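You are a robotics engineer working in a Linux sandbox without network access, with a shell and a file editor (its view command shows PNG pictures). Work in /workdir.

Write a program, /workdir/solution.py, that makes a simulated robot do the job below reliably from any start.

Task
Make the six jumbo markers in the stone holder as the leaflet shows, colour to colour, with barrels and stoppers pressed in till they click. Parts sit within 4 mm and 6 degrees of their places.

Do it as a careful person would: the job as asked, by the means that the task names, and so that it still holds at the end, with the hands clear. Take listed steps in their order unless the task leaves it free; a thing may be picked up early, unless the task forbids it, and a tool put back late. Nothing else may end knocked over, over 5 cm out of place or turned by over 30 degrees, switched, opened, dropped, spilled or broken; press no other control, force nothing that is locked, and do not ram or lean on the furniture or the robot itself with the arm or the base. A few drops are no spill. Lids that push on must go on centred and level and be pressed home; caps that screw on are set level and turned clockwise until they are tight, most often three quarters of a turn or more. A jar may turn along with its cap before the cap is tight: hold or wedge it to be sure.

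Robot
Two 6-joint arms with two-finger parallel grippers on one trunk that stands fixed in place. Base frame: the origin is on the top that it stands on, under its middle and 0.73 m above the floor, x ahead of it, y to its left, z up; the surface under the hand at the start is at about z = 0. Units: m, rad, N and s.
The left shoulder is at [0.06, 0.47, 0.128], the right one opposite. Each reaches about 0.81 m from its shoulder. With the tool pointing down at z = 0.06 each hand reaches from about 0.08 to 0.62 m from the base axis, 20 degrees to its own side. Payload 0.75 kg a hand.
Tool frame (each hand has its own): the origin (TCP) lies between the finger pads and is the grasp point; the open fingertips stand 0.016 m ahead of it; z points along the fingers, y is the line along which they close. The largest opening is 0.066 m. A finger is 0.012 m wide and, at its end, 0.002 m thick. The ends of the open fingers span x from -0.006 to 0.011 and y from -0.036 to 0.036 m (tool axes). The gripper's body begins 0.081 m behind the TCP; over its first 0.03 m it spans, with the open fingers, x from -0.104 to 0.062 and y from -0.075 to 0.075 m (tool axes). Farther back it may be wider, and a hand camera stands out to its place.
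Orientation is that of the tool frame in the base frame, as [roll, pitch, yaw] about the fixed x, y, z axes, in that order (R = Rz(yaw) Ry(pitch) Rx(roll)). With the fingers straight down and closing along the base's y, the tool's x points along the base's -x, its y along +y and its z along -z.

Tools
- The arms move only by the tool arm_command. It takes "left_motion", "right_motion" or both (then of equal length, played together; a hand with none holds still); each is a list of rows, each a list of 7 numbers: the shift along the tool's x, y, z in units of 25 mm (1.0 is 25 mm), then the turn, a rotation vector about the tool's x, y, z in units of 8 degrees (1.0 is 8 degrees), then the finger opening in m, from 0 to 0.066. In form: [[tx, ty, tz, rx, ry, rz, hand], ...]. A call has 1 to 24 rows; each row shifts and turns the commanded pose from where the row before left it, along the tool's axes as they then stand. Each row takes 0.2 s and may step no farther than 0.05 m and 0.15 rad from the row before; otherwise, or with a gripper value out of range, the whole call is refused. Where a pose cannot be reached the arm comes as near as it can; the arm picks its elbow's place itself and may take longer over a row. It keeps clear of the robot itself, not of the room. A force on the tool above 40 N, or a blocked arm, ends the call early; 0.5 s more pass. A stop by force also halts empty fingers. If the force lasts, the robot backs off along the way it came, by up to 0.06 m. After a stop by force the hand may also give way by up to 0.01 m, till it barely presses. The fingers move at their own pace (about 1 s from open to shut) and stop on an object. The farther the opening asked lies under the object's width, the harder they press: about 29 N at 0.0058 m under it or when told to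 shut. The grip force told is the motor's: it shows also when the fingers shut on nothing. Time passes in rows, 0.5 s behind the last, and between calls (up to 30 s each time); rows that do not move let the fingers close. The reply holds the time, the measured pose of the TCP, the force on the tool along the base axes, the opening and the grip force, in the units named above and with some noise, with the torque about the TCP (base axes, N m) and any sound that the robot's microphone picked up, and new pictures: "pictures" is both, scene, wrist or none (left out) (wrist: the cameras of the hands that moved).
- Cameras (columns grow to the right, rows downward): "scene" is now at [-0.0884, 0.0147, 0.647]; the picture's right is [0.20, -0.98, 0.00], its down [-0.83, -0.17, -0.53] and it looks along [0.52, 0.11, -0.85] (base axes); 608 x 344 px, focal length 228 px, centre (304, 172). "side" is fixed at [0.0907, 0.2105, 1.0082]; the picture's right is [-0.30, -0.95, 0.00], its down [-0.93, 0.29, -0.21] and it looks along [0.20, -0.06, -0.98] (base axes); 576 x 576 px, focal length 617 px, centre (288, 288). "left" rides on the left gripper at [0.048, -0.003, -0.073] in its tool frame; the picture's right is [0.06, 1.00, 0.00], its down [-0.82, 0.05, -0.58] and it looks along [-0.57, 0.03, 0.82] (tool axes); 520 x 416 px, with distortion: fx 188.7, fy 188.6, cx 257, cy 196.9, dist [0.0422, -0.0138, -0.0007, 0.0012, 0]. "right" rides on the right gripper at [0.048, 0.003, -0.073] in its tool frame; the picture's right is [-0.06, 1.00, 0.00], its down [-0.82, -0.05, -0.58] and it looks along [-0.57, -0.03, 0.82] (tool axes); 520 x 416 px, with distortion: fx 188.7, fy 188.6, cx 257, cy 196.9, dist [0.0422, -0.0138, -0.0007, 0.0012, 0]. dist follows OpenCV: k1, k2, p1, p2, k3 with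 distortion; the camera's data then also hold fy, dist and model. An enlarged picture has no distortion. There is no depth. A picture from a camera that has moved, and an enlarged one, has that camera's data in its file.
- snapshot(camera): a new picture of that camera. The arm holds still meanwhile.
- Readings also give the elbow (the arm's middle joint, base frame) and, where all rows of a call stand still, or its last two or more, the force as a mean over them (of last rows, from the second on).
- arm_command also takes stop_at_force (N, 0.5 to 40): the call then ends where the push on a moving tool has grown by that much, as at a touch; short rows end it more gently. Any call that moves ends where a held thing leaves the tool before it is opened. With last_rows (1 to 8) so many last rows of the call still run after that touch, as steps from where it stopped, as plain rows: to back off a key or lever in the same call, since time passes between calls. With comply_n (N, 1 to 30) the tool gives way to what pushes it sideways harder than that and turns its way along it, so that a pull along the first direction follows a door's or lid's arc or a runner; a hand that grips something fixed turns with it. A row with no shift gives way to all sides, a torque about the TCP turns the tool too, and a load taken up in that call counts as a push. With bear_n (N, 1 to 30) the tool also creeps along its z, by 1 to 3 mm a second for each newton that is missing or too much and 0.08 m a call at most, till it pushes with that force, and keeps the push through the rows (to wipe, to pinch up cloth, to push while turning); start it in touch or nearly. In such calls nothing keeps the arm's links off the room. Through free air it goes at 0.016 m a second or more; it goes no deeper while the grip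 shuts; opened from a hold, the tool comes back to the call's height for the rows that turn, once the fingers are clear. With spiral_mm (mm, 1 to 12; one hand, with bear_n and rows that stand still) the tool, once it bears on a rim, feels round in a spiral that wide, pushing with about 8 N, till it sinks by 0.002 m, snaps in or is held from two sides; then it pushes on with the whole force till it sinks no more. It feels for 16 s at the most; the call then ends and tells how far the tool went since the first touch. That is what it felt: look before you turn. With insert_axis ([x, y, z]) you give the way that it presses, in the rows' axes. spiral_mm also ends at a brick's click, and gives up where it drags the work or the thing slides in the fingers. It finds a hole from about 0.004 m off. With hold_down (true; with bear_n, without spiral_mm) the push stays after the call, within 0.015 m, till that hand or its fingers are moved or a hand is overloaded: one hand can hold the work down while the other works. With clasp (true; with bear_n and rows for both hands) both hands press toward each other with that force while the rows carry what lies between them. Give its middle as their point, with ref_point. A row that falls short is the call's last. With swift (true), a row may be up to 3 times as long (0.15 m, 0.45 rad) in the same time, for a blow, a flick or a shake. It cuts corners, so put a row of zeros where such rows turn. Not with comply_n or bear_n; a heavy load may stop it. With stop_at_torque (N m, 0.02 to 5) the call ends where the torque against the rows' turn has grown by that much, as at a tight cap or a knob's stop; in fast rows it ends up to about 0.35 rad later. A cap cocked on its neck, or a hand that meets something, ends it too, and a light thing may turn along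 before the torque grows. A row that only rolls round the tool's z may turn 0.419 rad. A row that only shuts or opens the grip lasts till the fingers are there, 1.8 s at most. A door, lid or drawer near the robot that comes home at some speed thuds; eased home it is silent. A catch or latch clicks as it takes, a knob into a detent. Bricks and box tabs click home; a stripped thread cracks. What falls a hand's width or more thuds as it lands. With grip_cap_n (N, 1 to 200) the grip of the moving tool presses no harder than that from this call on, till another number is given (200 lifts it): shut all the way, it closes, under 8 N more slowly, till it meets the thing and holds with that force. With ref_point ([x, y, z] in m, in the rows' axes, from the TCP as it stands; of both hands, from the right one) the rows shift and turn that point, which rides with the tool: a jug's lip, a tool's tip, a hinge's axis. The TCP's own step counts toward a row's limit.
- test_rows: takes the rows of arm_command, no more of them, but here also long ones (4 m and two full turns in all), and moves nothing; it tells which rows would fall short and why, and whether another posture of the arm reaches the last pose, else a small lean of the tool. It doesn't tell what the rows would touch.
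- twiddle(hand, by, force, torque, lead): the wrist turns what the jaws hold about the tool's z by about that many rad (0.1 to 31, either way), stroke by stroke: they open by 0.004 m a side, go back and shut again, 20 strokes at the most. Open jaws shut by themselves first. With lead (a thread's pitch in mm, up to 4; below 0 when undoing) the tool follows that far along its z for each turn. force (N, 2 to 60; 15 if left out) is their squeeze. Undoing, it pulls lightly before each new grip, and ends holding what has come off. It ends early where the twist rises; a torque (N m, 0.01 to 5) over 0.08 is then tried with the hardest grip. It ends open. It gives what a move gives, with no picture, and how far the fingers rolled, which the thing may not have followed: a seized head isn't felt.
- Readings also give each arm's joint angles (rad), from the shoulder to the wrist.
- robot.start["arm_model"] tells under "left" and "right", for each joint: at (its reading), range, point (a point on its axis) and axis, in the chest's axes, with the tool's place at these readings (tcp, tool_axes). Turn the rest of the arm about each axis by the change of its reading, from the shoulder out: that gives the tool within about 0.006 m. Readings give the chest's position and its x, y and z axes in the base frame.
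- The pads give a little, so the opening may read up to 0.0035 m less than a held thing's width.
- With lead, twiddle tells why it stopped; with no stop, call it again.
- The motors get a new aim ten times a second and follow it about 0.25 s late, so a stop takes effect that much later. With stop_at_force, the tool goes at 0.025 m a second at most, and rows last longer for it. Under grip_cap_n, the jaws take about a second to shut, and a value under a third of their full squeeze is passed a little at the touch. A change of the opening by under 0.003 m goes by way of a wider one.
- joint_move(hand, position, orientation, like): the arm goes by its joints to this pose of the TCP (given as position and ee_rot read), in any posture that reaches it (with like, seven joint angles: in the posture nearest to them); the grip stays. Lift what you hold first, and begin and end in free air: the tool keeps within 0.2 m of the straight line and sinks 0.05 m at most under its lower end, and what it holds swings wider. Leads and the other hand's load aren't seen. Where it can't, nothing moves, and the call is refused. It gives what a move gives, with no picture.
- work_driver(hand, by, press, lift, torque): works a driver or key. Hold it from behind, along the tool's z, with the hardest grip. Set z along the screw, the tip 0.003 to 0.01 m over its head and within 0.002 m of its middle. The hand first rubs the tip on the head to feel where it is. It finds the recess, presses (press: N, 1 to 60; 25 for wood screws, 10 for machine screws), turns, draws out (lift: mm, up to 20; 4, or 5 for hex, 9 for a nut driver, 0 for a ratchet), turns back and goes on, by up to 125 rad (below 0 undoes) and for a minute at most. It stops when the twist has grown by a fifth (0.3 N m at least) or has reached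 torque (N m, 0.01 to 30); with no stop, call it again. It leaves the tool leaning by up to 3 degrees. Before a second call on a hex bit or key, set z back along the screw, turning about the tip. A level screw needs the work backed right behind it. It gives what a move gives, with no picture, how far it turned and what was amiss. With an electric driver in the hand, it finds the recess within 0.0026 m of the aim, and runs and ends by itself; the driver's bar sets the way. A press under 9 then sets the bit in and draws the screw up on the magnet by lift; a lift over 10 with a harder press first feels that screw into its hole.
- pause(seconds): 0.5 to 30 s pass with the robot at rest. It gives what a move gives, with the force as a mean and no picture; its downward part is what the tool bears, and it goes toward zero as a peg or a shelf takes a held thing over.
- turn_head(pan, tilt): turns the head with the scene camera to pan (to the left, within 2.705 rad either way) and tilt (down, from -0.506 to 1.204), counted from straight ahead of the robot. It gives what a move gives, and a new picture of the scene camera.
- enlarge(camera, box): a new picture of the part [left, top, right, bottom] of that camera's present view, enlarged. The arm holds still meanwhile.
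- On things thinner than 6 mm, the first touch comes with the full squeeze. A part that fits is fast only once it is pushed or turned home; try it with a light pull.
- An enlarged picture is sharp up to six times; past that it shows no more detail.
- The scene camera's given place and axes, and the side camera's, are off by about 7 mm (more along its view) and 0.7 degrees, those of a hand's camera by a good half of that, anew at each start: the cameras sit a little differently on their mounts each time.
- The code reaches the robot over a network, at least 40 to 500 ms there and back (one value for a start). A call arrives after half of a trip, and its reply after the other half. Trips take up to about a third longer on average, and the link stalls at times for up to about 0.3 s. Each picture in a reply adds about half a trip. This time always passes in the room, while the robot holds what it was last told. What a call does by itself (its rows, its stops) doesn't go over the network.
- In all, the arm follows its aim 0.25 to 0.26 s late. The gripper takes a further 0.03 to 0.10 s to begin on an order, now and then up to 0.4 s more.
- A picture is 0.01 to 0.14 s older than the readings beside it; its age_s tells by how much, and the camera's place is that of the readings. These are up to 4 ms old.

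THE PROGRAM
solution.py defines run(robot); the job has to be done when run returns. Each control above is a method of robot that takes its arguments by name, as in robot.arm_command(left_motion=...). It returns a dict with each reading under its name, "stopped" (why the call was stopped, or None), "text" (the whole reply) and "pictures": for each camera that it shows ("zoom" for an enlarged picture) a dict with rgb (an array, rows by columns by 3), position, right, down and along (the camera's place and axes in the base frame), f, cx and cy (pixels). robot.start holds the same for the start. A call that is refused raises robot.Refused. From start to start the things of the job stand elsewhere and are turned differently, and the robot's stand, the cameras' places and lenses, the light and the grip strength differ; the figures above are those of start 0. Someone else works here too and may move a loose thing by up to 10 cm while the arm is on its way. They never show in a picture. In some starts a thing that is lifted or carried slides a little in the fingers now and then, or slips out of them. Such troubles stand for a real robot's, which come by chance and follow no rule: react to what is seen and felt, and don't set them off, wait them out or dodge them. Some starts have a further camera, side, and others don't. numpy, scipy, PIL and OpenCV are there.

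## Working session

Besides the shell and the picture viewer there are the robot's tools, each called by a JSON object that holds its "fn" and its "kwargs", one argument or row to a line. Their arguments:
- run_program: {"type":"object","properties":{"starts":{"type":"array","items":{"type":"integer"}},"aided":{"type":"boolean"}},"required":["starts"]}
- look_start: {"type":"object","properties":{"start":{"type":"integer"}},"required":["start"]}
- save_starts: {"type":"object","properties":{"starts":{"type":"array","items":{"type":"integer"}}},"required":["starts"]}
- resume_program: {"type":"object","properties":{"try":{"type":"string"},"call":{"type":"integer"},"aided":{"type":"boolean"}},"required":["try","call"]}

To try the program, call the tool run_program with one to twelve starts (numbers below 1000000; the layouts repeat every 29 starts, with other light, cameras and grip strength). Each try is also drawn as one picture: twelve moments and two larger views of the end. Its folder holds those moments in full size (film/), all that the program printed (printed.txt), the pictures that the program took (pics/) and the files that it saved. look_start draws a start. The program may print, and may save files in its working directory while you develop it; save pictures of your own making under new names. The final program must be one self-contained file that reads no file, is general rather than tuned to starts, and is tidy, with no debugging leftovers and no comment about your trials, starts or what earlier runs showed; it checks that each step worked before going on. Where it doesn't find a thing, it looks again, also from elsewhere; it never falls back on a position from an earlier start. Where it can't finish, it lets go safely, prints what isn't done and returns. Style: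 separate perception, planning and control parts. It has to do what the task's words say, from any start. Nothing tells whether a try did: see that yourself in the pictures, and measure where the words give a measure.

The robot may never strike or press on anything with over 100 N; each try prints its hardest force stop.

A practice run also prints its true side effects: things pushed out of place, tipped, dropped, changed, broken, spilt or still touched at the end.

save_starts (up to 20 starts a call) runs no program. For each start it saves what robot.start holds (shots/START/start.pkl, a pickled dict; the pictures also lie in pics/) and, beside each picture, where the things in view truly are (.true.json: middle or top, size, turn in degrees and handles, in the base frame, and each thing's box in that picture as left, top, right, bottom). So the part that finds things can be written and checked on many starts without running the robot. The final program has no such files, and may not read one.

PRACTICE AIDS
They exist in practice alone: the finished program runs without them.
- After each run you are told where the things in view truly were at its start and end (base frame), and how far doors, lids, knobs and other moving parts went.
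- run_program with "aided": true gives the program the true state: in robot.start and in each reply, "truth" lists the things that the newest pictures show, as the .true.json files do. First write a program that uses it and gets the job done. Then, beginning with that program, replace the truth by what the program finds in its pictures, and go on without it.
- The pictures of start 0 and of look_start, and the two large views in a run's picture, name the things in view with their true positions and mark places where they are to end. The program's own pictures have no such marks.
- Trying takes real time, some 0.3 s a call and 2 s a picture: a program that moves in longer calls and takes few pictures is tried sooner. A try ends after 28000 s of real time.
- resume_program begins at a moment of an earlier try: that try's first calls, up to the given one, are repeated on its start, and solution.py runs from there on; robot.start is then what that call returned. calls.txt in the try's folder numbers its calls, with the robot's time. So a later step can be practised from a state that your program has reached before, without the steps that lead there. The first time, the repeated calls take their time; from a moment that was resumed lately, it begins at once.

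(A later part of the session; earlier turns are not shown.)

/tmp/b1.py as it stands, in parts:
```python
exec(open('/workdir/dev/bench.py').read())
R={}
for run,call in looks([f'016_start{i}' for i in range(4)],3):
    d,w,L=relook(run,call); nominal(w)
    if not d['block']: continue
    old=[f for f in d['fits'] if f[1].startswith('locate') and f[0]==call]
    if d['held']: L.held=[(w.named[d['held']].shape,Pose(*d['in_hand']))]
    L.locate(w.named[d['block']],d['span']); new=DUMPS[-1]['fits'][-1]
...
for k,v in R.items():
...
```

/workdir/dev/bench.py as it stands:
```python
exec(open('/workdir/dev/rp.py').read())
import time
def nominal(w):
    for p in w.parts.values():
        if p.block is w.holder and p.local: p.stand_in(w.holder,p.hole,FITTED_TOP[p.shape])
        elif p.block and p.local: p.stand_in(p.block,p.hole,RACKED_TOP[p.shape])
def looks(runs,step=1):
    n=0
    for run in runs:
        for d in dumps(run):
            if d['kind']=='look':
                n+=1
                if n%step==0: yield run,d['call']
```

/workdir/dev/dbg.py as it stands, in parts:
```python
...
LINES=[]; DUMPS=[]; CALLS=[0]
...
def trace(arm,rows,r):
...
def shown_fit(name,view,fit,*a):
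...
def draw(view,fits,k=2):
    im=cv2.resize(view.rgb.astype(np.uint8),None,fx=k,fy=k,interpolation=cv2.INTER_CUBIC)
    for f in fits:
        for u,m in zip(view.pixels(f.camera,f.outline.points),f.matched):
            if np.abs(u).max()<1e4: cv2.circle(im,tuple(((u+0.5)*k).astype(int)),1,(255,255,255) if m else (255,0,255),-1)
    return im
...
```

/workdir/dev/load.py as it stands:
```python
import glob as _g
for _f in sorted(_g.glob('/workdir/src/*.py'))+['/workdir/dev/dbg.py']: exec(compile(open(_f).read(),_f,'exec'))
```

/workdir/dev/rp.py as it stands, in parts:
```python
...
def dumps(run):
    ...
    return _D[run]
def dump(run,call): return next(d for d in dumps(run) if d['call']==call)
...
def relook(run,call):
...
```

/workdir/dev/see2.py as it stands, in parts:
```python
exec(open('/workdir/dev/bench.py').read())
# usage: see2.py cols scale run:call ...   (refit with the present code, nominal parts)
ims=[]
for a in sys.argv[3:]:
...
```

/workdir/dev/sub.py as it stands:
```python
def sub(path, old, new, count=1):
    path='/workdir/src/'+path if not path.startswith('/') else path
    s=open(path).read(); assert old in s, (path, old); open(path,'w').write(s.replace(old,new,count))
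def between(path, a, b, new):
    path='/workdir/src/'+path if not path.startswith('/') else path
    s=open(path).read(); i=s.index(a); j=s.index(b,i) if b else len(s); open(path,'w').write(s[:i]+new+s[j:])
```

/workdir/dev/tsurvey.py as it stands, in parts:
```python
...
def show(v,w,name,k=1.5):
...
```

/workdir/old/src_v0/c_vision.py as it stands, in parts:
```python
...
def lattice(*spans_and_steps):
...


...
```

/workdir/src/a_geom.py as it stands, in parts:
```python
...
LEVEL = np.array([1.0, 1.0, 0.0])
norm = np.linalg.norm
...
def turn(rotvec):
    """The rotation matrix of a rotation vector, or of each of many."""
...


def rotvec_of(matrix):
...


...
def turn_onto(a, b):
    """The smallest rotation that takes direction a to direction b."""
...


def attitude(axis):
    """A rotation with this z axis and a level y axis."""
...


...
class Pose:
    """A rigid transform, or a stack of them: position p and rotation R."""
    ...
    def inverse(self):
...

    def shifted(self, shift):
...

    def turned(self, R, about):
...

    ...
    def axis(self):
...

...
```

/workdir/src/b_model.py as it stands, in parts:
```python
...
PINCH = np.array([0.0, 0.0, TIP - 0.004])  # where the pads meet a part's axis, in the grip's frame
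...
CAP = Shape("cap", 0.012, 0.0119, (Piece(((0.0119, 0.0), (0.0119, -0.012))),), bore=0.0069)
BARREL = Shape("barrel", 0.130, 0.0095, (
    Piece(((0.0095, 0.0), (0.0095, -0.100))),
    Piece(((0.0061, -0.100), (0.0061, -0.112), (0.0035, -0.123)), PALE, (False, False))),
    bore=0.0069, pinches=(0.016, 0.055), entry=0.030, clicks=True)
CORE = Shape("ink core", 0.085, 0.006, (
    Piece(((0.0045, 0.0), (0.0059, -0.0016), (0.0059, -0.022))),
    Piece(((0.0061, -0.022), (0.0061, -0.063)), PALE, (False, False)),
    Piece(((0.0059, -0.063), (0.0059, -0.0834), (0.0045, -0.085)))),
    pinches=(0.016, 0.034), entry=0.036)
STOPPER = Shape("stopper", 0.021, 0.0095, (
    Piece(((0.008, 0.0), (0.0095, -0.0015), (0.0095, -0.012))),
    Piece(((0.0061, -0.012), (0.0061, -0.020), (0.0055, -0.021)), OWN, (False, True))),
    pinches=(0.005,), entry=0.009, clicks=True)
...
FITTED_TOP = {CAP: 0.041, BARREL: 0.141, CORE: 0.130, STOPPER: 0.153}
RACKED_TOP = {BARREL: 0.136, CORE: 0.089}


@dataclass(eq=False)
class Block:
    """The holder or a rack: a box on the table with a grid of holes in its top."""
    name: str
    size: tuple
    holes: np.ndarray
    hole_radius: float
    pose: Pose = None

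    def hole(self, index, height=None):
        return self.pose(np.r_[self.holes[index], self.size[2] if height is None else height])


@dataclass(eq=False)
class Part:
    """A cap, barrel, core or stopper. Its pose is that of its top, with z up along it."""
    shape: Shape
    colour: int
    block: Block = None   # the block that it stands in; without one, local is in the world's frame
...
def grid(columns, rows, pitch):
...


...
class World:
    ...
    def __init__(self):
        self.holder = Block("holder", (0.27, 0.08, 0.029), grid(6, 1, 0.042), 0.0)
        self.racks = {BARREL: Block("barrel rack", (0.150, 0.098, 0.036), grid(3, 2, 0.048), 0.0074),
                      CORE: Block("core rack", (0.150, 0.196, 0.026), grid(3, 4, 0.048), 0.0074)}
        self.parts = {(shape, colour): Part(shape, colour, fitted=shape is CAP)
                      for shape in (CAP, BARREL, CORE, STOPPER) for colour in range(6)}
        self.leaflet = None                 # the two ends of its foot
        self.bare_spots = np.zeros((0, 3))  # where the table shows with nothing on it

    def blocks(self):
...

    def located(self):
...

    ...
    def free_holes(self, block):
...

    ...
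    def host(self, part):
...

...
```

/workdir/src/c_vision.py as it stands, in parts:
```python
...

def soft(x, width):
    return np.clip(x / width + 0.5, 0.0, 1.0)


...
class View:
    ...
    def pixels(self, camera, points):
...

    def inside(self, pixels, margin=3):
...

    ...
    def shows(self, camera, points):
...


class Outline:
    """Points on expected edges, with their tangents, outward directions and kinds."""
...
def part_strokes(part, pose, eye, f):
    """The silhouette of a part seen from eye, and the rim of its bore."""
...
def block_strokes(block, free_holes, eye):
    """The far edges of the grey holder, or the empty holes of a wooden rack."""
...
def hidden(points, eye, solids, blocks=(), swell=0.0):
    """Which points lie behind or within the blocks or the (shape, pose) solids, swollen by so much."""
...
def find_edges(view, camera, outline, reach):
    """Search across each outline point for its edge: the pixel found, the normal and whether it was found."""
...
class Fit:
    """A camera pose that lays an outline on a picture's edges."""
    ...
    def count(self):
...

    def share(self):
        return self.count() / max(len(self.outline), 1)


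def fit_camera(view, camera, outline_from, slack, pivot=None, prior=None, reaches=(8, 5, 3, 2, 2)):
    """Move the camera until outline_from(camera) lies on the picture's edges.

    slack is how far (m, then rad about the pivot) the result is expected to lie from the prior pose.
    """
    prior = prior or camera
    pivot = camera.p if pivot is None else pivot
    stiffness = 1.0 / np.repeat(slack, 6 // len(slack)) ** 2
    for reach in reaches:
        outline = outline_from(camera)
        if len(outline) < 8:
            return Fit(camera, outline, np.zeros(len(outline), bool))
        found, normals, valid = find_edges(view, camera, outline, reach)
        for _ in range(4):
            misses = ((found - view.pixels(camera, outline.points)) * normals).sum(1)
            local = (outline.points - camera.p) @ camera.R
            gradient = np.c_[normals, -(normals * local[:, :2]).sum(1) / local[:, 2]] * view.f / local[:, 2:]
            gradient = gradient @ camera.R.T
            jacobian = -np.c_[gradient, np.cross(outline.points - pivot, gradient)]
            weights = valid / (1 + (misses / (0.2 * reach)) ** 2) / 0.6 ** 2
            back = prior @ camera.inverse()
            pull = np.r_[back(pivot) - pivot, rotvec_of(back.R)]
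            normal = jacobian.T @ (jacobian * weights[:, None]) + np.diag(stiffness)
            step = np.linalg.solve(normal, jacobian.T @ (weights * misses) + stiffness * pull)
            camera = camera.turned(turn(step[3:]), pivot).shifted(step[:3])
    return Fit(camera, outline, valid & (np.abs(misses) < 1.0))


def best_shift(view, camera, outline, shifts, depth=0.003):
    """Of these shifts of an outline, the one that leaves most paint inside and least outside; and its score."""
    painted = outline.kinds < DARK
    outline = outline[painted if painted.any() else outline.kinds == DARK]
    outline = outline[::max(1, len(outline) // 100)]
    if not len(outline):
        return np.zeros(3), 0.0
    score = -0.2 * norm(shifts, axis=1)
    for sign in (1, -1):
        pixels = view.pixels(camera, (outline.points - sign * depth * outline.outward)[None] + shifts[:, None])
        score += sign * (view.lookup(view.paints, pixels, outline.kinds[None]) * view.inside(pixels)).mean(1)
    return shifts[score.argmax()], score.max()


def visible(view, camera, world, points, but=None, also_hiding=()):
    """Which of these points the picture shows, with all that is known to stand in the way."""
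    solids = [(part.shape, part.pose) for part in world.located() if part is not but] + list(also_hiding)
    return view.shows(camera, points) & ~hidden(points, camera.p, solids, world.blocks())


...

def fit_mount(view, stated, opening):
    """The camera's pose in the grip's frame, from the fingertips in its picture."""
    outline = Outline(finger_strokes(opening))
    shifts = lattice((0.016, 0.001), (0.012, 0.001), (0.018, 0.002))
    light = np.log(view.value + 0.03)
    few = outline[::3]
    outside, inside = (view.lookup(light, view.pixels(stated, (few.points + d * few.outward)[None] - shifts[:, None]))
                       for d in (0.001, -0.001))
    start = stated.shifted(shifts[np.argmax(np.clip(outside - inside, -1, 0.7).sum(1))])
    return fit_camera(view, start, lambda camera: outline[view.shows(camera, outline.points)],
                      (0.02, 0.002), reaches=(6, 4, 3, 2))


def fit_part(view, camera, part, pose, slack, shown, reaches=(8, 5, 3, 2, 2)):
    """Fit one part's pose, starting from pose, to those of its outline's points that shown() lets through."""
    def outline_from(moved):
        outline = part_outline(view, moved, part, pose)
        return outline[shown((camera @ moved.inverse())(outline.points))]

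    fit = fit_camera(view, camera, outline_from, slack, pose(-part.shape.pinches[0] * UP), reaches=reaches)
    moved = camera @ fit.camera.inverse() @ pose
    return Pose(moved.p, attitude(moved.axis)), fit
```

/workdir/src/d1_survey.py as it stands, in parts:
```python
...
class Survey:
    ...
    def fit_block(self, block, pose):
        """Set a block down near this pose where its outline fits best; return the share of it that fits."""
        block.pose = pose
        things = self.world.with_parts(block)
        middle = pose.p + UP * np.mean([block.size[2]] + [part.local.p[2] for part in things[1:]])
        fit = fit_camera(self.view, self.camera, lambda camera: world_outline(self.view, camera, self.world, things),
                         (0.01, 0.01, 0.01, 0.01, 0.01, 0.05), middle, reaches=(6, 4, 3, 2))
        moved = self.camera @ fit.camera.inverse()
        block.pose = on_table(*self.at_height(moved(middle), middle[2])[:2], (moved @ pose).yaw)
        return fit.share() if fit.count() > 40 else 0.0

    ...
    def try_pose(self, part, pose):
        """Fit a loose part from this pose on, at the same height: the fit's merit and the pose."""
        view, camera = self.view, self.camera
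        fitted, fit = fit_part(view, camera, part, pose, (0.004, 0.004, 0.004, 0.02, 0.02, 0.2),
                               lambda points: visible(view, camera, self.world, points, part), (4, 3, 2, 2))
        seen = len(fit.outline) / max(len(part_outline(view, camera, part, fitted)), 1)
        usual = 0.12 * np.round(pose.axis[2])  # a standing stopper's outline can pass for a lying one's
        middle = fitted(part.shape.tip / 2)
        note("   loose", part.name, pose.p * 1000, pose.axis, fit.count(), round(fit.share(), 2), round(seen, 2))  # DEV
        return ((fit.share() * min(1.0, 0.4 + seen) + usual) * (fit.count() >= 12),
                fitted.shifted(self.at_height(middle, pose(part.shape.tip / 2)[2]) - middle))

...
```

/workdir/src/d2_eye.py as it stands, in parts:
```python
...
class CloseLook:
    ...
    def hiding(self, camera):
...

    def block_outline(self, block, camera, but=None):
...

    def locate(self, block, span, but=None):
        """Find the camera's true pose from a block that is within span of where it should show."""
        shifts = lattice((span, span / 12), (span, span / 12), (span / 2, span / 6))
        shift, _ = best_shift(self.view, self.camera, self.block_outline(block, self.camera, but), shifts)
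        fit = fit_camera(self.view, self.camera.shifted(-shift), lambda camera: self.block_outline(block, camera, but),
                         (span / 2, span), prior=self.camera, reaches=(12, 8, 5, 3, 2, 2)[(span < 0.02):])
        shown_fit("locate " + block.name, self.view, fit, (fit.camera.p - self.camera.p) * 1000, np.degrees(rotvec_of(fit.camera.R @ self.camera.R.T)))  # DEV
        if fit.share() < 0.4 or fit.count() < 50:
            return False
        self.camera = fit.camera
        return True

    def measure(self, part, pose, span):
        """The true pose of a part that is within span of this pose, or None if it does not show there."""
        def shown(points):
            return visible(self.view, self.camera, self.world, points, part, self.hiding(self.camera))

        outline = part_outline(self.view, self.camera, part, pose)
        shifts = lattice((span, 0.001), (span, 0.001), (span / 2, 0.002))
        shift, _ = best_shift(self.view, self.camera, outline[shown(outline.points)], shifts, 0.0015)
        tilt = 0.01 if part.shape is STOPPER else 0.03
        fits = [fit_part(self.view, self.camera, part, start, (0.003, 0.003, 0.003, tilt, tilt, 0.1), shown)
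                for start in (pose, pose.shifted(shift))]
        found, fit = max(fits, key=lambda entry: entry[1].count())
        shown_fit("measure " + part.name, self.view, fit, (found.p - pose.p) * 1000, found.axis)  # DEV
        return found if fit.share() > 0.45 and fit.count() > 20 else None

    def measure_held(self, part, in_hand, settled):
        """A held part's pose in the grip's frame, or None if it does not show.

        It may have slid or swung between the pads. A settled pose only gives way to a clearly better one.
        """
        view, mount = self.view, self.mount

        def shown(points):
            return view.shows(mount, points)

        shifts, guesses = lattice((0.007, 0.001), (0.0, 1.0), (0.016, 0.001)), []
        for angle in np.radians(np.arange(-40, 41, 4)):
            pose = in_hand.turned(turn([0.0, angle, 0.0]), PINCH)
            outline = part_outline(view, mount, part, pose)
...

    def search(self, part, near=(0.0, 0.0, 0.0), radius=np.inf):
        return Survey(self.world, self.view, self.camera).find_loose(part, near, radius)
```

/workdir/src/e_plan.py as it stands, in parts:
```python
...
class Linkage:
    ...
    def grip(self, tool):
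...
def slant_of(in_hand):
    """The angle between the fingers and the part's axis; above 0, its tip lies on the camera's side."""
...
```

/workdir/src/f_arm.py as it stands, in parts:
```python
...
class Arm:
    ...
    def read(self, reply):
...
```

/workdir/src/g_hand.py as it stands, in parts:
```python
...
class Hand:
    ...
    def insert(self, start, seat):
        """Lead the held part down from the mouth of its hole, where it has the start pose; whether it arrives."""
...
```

View /tmp/see.png

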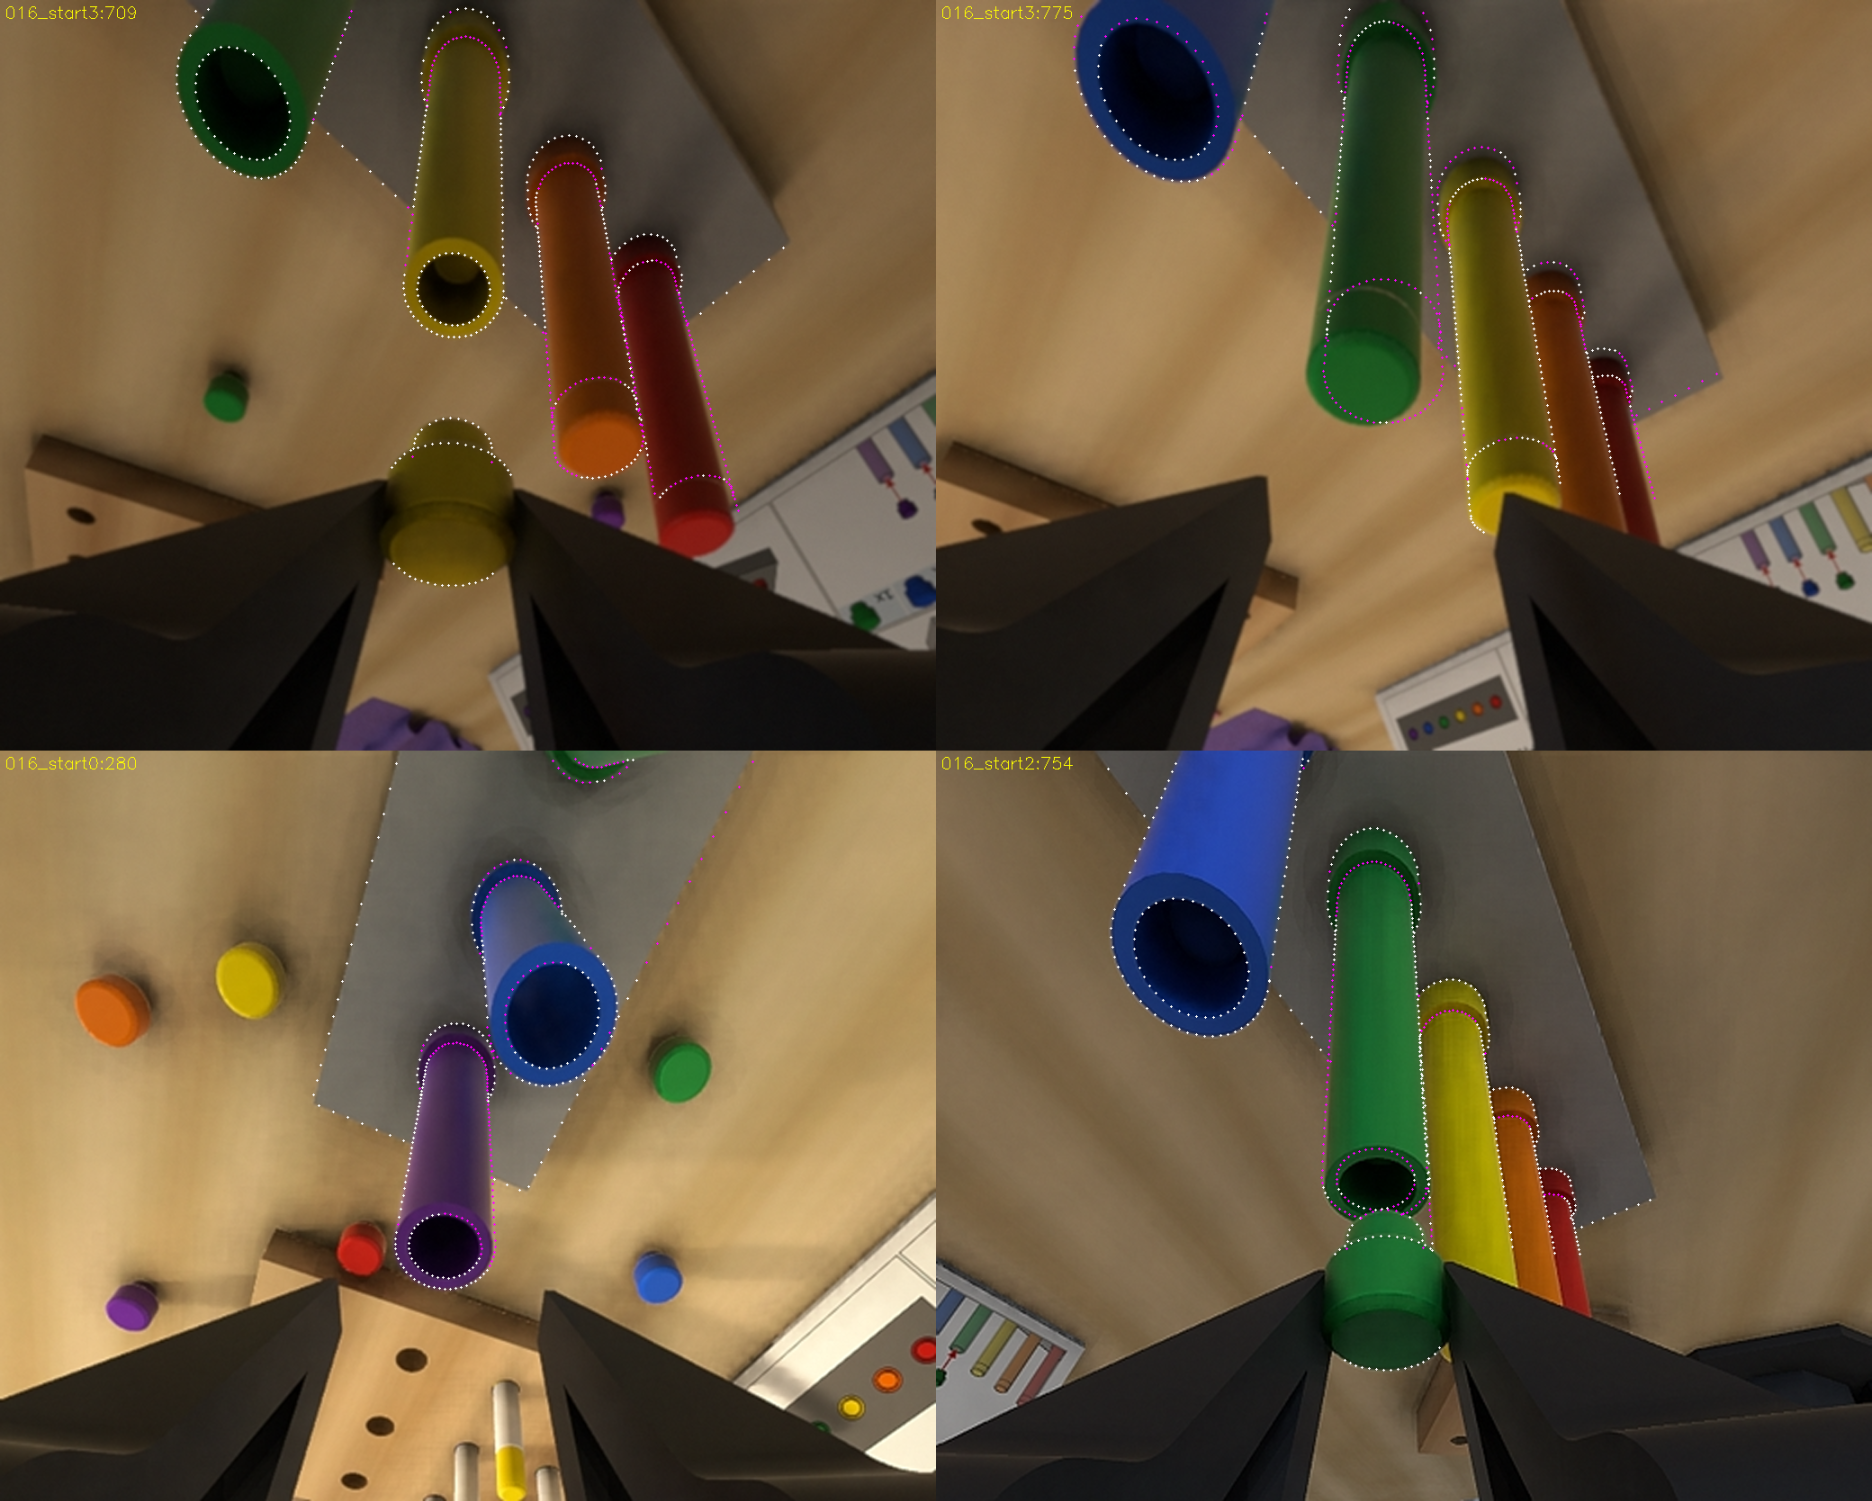

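```bash
cd /workdir; export OMP_NUM_THREADS=1 OPENBLAS_NUM_THREADS=1; cat > /tmp/e2.py <<'E'
import sys; sys.path.insert(0,'/workdir/dev')
from sub import *
between('c_vision.py','def fit_camera(','def best_shift(','''def fit_camera(view, camera, outline_from, slack, reaches, pivot=None, prior=None, play=rigid):
    """Move the camera until outline_from(camera) lies on the picture's edges, sought within each reach in turn.

    slack is how far (m, then rad about the pivot) the result is expected to lie from the prior pose.
    play(points) gives further ways in which the points may have moved, each by as much as is to be expected.
    """
    prior = prior or camera
    pivot = camera.p if pivot is None else pivot
    played = np.zeros(play(np.zeros((1, 3))).shape[2])
    stiffness = np.r_[1.0 / np.repeat(slack, 6 // len(slack)) ** 2, np.ones(len(played))]
    for reach in reaches:
        outline = outline_from(camera)
        if len(outline) < 8:
            return Fit(camera, outline, np.zeros(len(outline), bool))
        ways = play(outline.points)
        outline.points = outline.points + ways @ played
        found, normals, valid = find_edges(view, camera, outline, reach)
        for _ in range(4):
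            misses = ((found - view.pixels(camera, outline.points)) * normals).sum(1)
            local = (outline.points - camera.p) @ camera.R
            gradient = np.c_[normals, -(normals * local[:, :2]).sum(1) / local[:, 2]] * view.f / local[:, 2:]
            gradient = gradient @ camera.R.T
            jacobian = np.c_[-gradient, np.cross(gradient, outline.points - pivot), np.einsum("ij,ijk->ik", gradient, ways)]
            weights = valid / (1 + (misses / (0.25 * reach)) ** 2) * min(1.0, EDGE_VOTES / len(outline)) / EDGE_NOISE ** 2
            back = prior @ camera.inverse()
            pull = np.r_[back(pivot) - pivot, rotvec_of(back.R), -played]
            normal = jacobian.T @ (jacobian * weights[:, None]) + np.diag(stiffness)
            step = np.linalg.solve(normal, jacobian.T @ (weights * misses) + stiffness * pull)
            camera = camera.turned(turn(step[3:6]), pivot).shifted(step[:3])
            outline.points, played = outline.points + ways @ step[6:], played + step[6:]
    return Fit(camera, outline, valid & (np.abs(misses) < 1.0))


''')
sub('c_vision.py','def fit_camera(','''def rigid(points):
    return np.zeros((len(points), 3, 0))


def fit_camera(''')
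sub('c_vision.py','''

def soft(''','''EDGE_NOISE = 0.5  # pixels
EDGE_VOTES = 80   # neighbouring edge points err alike, so an outline counts as so many of them at most


def soft(''')
between('c_vision.py','def visible(','def fit_mount(','''def solids_of(parts):
    return [(part.shape, part.pose) for part in parts]


def visible(view, camera, world, outline, but=None, also_hiding=()):
    """Which points of an outline the picture shows: not hidden, and not set against their own paint."""
    parts = [part for part in world.located() if part is not but]
    shown = view.shows(camera, outline.points)
    shown &= ~hidden(outline.points, camera.p, solids_of(parts) + list(also_hiding), world.blocks())
    beyond = camera.p + 3 * (outline.points + 0.001 * outline.outward - camera.p)
    for colour in set(outline.kinds[shown]):
        painted = shown & (outline.kinds == colour)
        shown[painted] = ~hidden(beyond[painted], camera.p, solids_of(part for part in parts if part.colour == colour))
    return shown


def world_outline(view, camera, world, things, also_hiding=()):
    """The visible outline of these parts and blocks."""
    strokes = []
    for thing in things:
        if isinstance(thing, Block):
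            strokes += block_strokes(thing, world.free_holes(thing), camera.p)
        elif view.inside(view.pixels(camera, thing.pose.p), -250):
            strokes += part_strokes(thing, thing.pose, camera.p, view.f)
    outline = Outline(strokes)
    outline = outline[view.shows(camera, outline.points)]
    return outline[visible(view, camera, world, outline, None, also_hiding)]


def part_outline(view, camera, part, pose):
    """A part's outline as far as it lies in the picture and the part itself does not hide it."""
    outline = Outline(part_strokes(part, pose, camera.p, view.f))
    return outline[view.inside(view.pixels(camera, outline.points))
                   & ~hidden(outline.points, camera.p, [(part.shape, pose)])]


''')
sub('c_vision.py','''(0.02, 0.002), reaches=(6, 4, 3, 2))''','''(0.02, 0.002), (6, 4, 3, 2))''')
between('c_vision.py','def fit_part(',None,'''def fit_part(view, camera, part, pose, slack, pivot, shown):
    """Fit one part's pose, starting from pose, to those of its outline's points that shown(outline) lets through."""
    def outline_from(moved):
        outline = part_outline(view, moved, part, pose)
        placed = outline[:]
        placed.points = (camera @ moved.inverse())(outline.points)
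        return outline[shown(placed)]

    reaches = np.clip(np.rint(np.array([0.003, 0.002, 0.001, 0.0, 0.0]) * view.f / norm(pose.p - camera.p)), 2, 10)
    fit = fit_camera(view, camera, outline_from, slack, reaches, pivot)
    moved = camera @ fit.camera.inverse() @ pose
    return Pose(moved.p, attitude(moved.axis)), fit
''')
sub('b_model.py','''    hole_radius: float
    pose: Pose = None
''','''    hole_radius: float
    rim: float   # the height at which its parts come out of their holes
    play: float  # how far they tend to lean
    pose: Pose = None
''')
sub('b_model.py','''        return self.pose(np.r_[self.holes[index], self.size[2] if height is None else height])
''','''        return self.pose(np.r_[self.holes[index], self.size[2] if height is None else height])

    def leaning(self, points):
        """How points on its parts move when each of them leans, about x and then about y."""
        levers = points[:, None] - self.pose(np.c_[self.holes, np.full(len(self.holes), self.rim - FOOT)])
        levers *= ((norm(levers * LEVEL, axis=2) < 0.016) & (levers[..., 2] > FOOT + 0.0005))[..., None]
        return self.play * np.hstack([np.cross(axis, levers) for axis in np.eye(3)[:2]]).swapaxes(1, 2)
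''')
sub('b_model.py','''RACKED_TOP = {BARREL: 0.136, CORE: 0.089}
''','''RACKED_TOP = {BARREL: 0.136, CORE: 0.089}
FOOT = 0.015  # a part leans about a point so deep in its hole
''')
sub('b_model.py','grid(6, 1, 0.042), 0.0)','grid(6, 1, 0.042), 0.0, FITTED_TOP[CAP], 0.015)')
sub('b_model.py','grid(3, 2, 0.048), 0.0074)','grid(3, 2, 0.048), 0.0074, 0.036, 0.006)')
sub('b_model.py','grid(3, 4, 0.048), 0.0074)','grid(3, 4, 0.048), 0.0074, 0.026, 0.015)')
sub('d1_survey.py','''(0.01, 0.01, 0.01, 0.01, 0.01, 0.05), middle, reaches=(6, 4, 3, 2))''','''(0.01, 0.01, 0.01, 0.01, 0.01, 0.05), (6, 4, 3, 2), middle)''')
sub('d1_survey.py','''        fitted, fit = fit_part(view, camera, part, pose, (0.004, 0.004, 0.004, 0.02, 0.02, 0.2),
                               lambda points: visible(view, camera, self.world, points, part), (4, 3, 2, 2))''','''        fitted, fit = fit_part(view, camera, part, pose, (0.004, 0.004, 0.004, 0.02, 0.02, 0.2), pose(part.shape.tip / 2),
                               lambda outline: visible(view, camera, self.world, outline, part))''')
between('d2_eye.py','    def locate(','    def search(','''    def locate(self, block, span, but=None):
        """Find the camera's true pose from a block that is within span of where it should show."""
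        shifts = lattice((span, span / 12), (span, span / 12), (span / 2, span / 6))
        shift, _ = best_shift(self.view, self.camera, self.block_outline(block, self.camera, but), shifts)
        fit = fit_camera(self.view, self.camera.shifted(-shift), lambda camera: self.block_outline(block, camera, but),
                         (span / 2, span), (12, 8, 5, 3, 2, 2), prior=self.camera, play=block.leaning)
        shown_fit("locate " + block.name, self.view, fit, (fit.camera.p - self.camera.p) * 1000, np.degrees(rotvec_of(fit.camera.R @ self.camera.R.T)))  # DEV
        if fit.share() < 0.45 or fit.count() < 50:
            return False
        self.camera = fit.camera
        return True

    def measure(self, part, pose, span):
        """The true pose of a part that is within span of this pose, or None if it does not show there."""
        def shown(outline):
            return visible(self.view, self.camera, self.world, outline, part, self.hiding(self.camera))

        pivot, slack = pose(part.shape.tip / 2), (0.003, 0.003, 0.002, 0.01, 0.01, 0.1)
        shifts = lattice((span, 0.001), (span, 0.001), (0.002, 0.002))
        if part.hole is not None:
            pivot, slack = part.block.hole(part.hole, part.block.rim - FOOT), (0.0006, 0.0006, 0.0002, 0.02, 0.02, 0.001)
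        outline = part_outline(self.view, self.camera, part, pose)
        outline = outline[shown(outline) & (outline.points[:, 2] > pose.p[2] - 0.03)]
        shift, _ = best_shift(self.view, self.camera, outline, shifts, 0.0015)
        moved = pose.shifted(shift) if part.hole is None else pose.turned(turn_onto(pose.p - pivot, pose.p + shift - pivot), pivot)
        fits = [fit_part(self.view, self.camera, part, start, slack, pivot, shown) for start in (pose, moved)]
        found, fit = max(fits, key=lambda entry: entry[1].count())
        shown_fit("measure " + part.name, self.view, fit, (found.p - pose.p) * 1000, found.axis)  # DEV
        return found if fit.share() > 0.45 and fit.count() > 20 else None

    def measure_held(self, part, in_hand, settled):
        """A held part's pose in the grip's frame, or None if it does not show.

        It may have slid or swung between the pads. The last pose only gives way to a clearly better one.
        """
        view, mount = self.view, self.mount

        def shown(outline):
            return view.shows(mount, outline.points)

        def fitted(pose, slack=(0.003, 0.001, 0.003, 0.01, 0.03 if part.shape is STOPPER else 0.06, 0.01)):
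            return fit_part(view, mount, part, pose, slack, PINCH, shown)

        def swung(angle):
            pose = in_hand.turned(turn([0.0, angle, 0.0]), PINCH)
            outline = part_outline(view, mount, part, pose)
            along = np.column_stack([np.cross([0.0, 1.0, 0.0], pose.axis), [0.0, 1.0, 0.0], pose.axis])
            shifts = lattice((0.006, 0.001), (0.0, 1.0), (0.016, 0.001)) @ along.T
            shift, score = best_shift(view, mount, outline[shown(outline)], shifts, 0.001)
            return score, pose.shifted(shift)

        pose, fit = fitted(in_hand, (1e-5, 1e-4)) if settled else fitted(in_hand)
        shown_fit("held kept " + part.name, view, fit, pose.p * 1000, np.degrees(slant_of(pose)), pose(part.shape.tip) * 1000)  # DEV
        if fit.share() < 0.85:
            bands = np.radians(np.arange(-50, 55, 3)).reshape(7, -1)
            moved, moved_fit = max((fitted(max(map(swung, band), key=lambda entry: entry[0])[1]) for band in bands),
                                   key=lambda entry: entry[1].merit())
            shown_fit("held moved " + part.name, view, moved_fit, moved.p * 1000, np.degrees(slant_of(moved)), moved(part.shape.tip) * 1000)  # DEV
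            if moved_fit.merit() > fit.merit() + 0.1:
                pose, fit = moved, moved_fit
        if fit.merit() < 0.35:
            return None
        self.held = [(part.shape, pose)]
        return pose

''')
sub('c_vision.py','''        return self.count() / max(len(self.outline), 1)
''','''        return self.count() / max(len(self.outline), 1)

    def merit(self):
        """The share, made less where it rests on few points."""
        return self.count() / (len(self.outline) + 6)
''')
sub('/workdir/dev/dbg.py','view.rgb.astype(np.uint8)','np.clip(view.rgb*255,0,255).astype(np.uint8)')
E
python3 /tmp/e2.py; python3 dev/see2.py 2 0.7 016_start3:709 016_start3:775 016_start0:280 016_start2:754; time python3 /tmp/b1.py
```

```text
016_start3:709
    held kept yellow stopper 54 0.96 [-3.26  0.08  9.58] 27.16 [ 6.33  0.02 28.26]
    locate holder 467 0.92 [ 1.81 -3.18  4.87] [0.8  0.65 0.23]
016_start3:775
    locate holder 425 0.89 [ 1.01 -2.73  5.14] [0.72 0.95 0.21]
016_start0:280
    locate holder 310 0.9 [-0.69 -0.2  -1.12] [-0.01 -0.19 -0.14]
016_start2:754
    held kept green stopper 40 0.83 [-3.46 -0.1   7.04] 26.4 [ 5.88 -0.07 25.85]
    held moved green stopper 43 0.86 [-3.54 -0.17  7.45] 24.64 [ 5.22 -0.12 26.54]
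    locate holder 422 0.92 [-0.54 -1.56  2.37] [-0.02 -0.16  0.04]
('barrel rack', 0.006) 8 [0.59 0.67 0.79] [0.87 0.89 0.94] []
('holder', 0.004) 22 [0.41 0.48 0.73] [0.8  0.82 0.92] []
('barrel rack', 0.012) 8 [0.31 0.52 0.83] [0.85 0.86 0.94] []
('holder', 0.012) 38 [0.44 0.47 0.72] [0.86 0.89 0.94] []
('barrel rack', 0.04) 8 [0.36 0.6  0.81] [0.94 0.94 0.98] []
('holder', 0.04) 20 [0.42 0.48 0.68] [0.84 0.88 0.94] []
('core rack', 0.006) 7 [0.67 0.7  0.84] [0.71 0.76 0.9 ] []
('core rack', 0.004) 1 [0.92 0.92 0.92] [0.94 0.94 0.94] []
('core rack', 0.012) 8 [0.72 0.81 0.91] [0.81 0.85 0.92] []
('core rack', 0.04) 6 [0.8  0.82 0.88] [0.85 0.87 0.89] []
real	1m10.006s
user	1m7.298s
sys	0m2.938s
```

View /tmp/see.png

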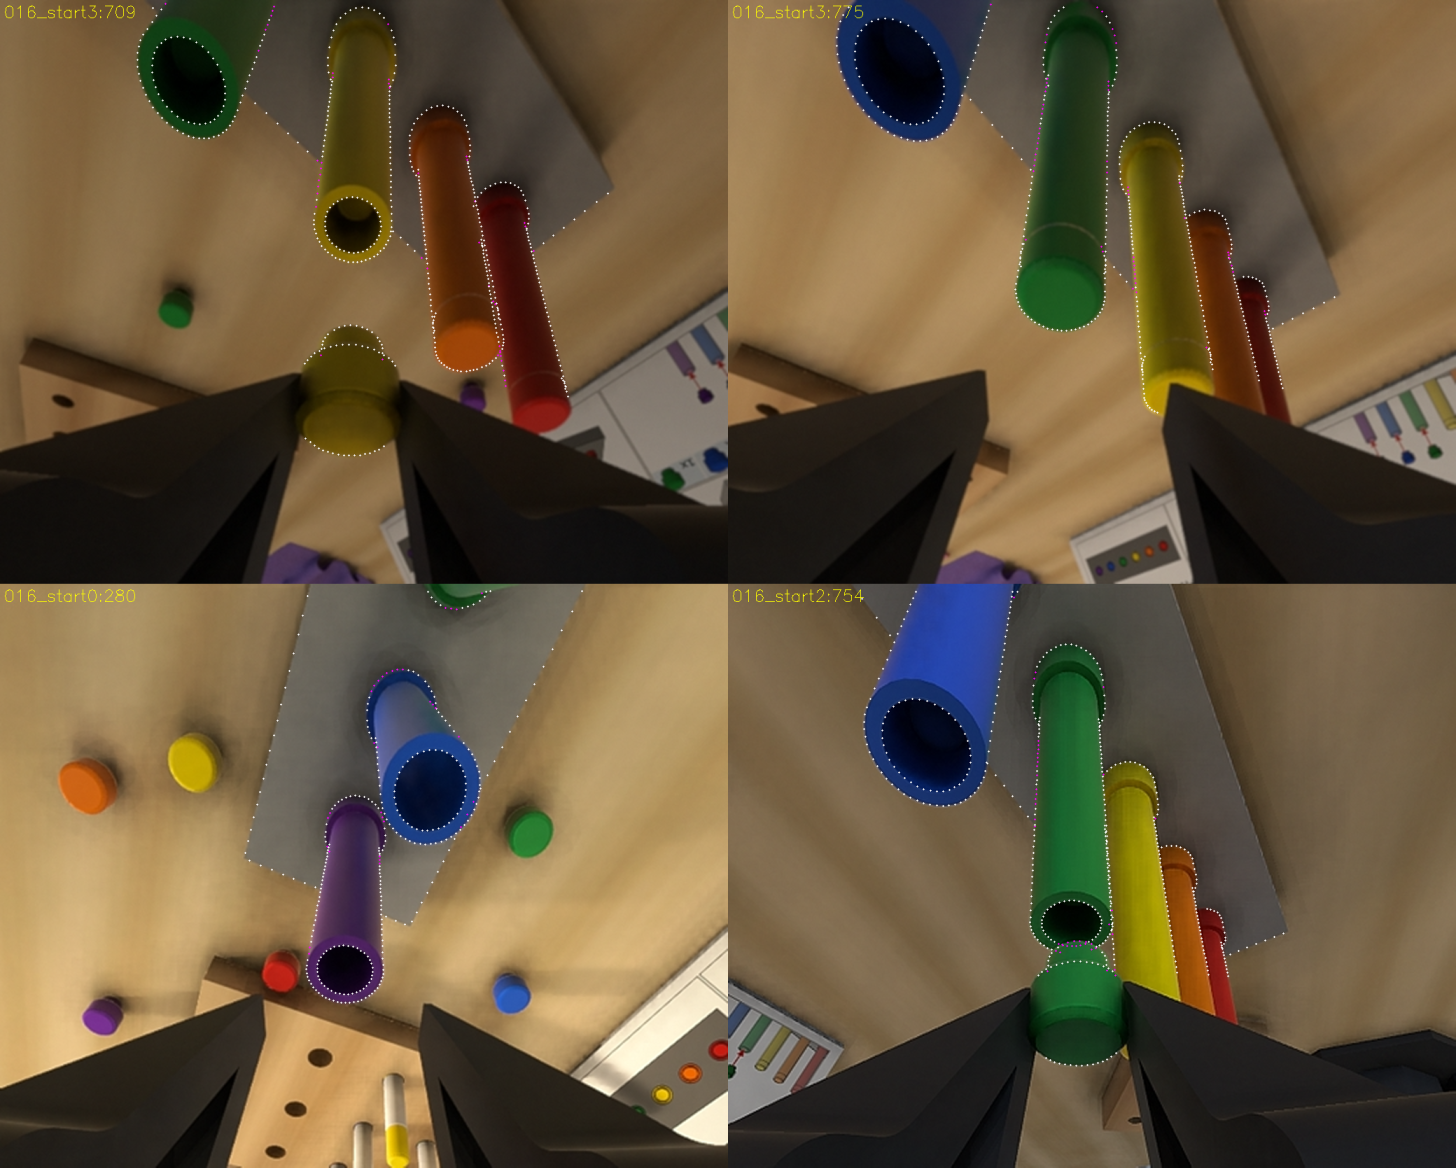

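```bash
cd /workdir; export OMP_NUM_THREADS=1 OPENBLAS_NUM_THREADS=1; cat > /tmp/b2.py <<'E'
exec(open('/workdir/dev/bench.py').read())
import re
for r in range(4):
    run=f'016_start{r}'; T=open(f'/workdir/runs/{run}/trace.txt').read().split('\n')
    P={}
    for l in T:
        m=re.search(r'#(\d+) t=.* p=\[(.*?)\] e=.* f=\[(.*?)\]',l)
        if m: P[int(m[1])]=(np.array(m[2].split(),float)/1000,'snap' in l,np.array(m[3].split(),float))
    D=dumps(run)
    for i,d in enumerate(D):
        if d['kind']=='look' and d['settled'] and 'stopper' in d['held']:
            out=[]
            ih=Pose(*D[i-2]['in_hand'])
            for dd in D[i-2:i+1]:
                _,w,L=relook(run,dd['call']); nominal(w); part=w.named[d['held']]
                ih=L.measure_held(part,ih,False); L.locate(w.holder,max(dd['span'],0.012)); host=w.host(part)
                hp=L.measure(host,host.pose,0.004)
                c=dd['call']; p0=P[max(k for k in P if k<c)][0]
                snap=next((k for k in sorted(P) if k>d['call'] and P[k][1]),None)
                if snap is None or snap>d['call']+25 or hp is None: out.append(None); continue
                first=next(k for k in sorted(P) if k>d['call'] and (P[k][2][2]>5.5 or P[k][1]))
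                tip=(L.grip@ih)(STOPPER.tip)
                out.append(np.round((tip+P[snap][0]-p0-hp.p)*1000,1)); last=np.round((tip+P[first][0]-p0-hp.p)*1000,1)
            print(r,d['call'],d['held'],d['side'],*out,'first',last,snap-d['call'] if snap else None,np.round(np.degrees(slant_of(ih))),np.round(hp.axis[:2],3))
E
time python3 /tmp/b2.py
cat > /tmp/b3.py <<'E'
exec(open('/workdir/dev/bench.py').read())
rng=np.random.default_rng(0); n=0; res={}
for run,call in looks([f'016_start{i}' for i in range(4)]):
    d=dump(run,call)
    if not d['held'] or d['span']!=0.012: continue
    d,w,L=relook(run,call); part=w.named[d['held']]; LINES.clear()
    ref=L.measure_held(part,Pose(*d['in_hand']),False); sh=LINES[0].split()
    small=part.shape is STOPPER
    bad=ref.turned(turn([0,rng.uniform(-.5,.5),0]),PINCH); bad=bad.shifted(bad.axis*rng.uniform(-.002,.005 if small else .012)+np.array([rng.uniform(-.003,.003),0,0]))
    t=time.time(); got=L.measure_held(part,bad,False); t=time.time()-t
    e=None if got is None else np.round((got(part.shape.tip)-ref(part.shape.tip))*1000,1)
    if e is None or norm(e)>0.8: print(run,call,part.name,e,round(t,1)); print('\n'.join(LINES))
    res.setdefault(part.shape.name,[]).append(float(DUMPS[-1]['fits'][0][3].mean()))
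for k,v in res.items(): print(k,len(v),np.percentile(v,[0,10,50]))
E
time python3 /tmp/b3.py
```

```text
016_start0 613 purple ink core [-0.8 -0.1  0.3] 0.0
    held kept purple ink core 101 0.95 [-9.35 -0.03 -0.05] 31.63 [35.22  0.4  72.32]
    held kept purple ink core 90 0.88 [-9.04  0.01 -0.43] 30.79 [34.47  0.34 72.59]
016_start0 862 blue stopper [ 0.9 -0.2 -1. ] 0.4
    held kept blue stopper 47 0.87 [-1.95  0.1   5.69] 28.4 [ 8.04  0.02 24.17]
    held kept blue stopper 45 0.8 [-1.84  0.12  5.15] 30.97 [ 8.97 -0.2  23.15]
    held moved blue stopper 48 0.89 [-1.95  0.12  5.74] 28.19 [ 7.97  0.02 24.25]
016_start1 224 green barrel [-1.2 -0.1  0.3] 0.5
    held kept green barrel 111 0.84 [-2.49  0.07 -5.05] 8.82 [ 17.43   0.88 123.41]
    held moved green barrel 105 0.81 [-2.52  0.09 -4.99] 8.22 [ 16.07   0.79 123.68]
    held kept green barrel 51 0.34 [-12.26   0.4    1.41] 25.03 [ 42.75  -0.5  119.2 ]
    held moved green barrel 105 0.81 [-2.52  0.09 -4.98] 8.27 [ 16.18   0.8  123.66]
016_start2 169 green barrel [-3.9  0.1  0.7] 0.6
    held kept green barrel 111 0.84 [-2.48  0.1  -4.76] 9.33 [ 18.58   0.83 123.52]
    held moved green barrel 112 0.84 [-2.54  0.1  -4.68] 9.35 [ 18.57   0.86 123.59]
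    held kept green barrel 44 0.28 [-4.01  0.59 14.62] 20.43 [ 41.37   0.03 136.44]
    held moved green barrel 105 0.85 [-2.45  0.17 -4.65] 7.56 [ 14.66   0.95 124.22]
016_start2 651 orange stopper [  3.5   0.4 -10.7] 0.4
    held kept orange stopper 39 0.67 [-2.45 -0.1   8.27] 34.94 [ 9.57 -0.09 25.49]
    held moved orange stopper 40 0.67 [-2.83 -0.02  8.41] 37.3 [ 9.9  -0.06 25.12]
    held kept orange stopper 19 0.31 [-4.06 -0.07  7.67] 50.87 [12.23 -0.01 20.93]
    held moved orange stopper 38 0.69 [-6.98 -0.22 21.13] 107.47 [13.04  0.28 14.83]
barrel 25 [0.84 0.86 0.93]
ink core 21 [0.84 0.88 0.94]
stopper 18 [0.65 0.68 0.88]Traceback (most recent call last):
  File "/tmp/b2.py", line 24, in <module>
    print(r,d['call'],d['held'],d['side'],*out,'first',last,snap-d['call'] if snap else None,np.round(np.degrees(slant_of(ih))),np.round(hp.axis[:2],3))
                                                       ^^^^
NameError: name 'last' is not defined. Did you mean: 'list'?

real	0m1.638s
user	0m1.417s
sys	0m0.217s

real	0m37.623s
user	0m37.408s
sys	0m0.288s
```

```bash
cd /workdir; export OMP_NUM_THREADS=1 OPENBLAS_NUM_THREADS=1; sed -i 's/^            out=\[\]/            out=[]; last=None/; s/snap>d\[.call.\]+25 or hp/hp/' /tmp/b2.py; python3 /tmp/b2.py; python3 dev/see2.py 3 0.6 016_start2:169 016_start2:651 016_start1:224 >/dev/null
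```

```text
Traceback (most recent call last):
  File "/tmp/b2.py", line 24, in <module>
    print(r,d['call'],d['held'],d['side'],*out,'first',last,snap-d['call'] if snap else None,np.round(np.degrees(slant_of(ih))),np.round(hp.axis[:2],3))
                                                                                                                                         ^^^^^^^
AttributeError: 'NoneType' object has no attribute 'axis'
```

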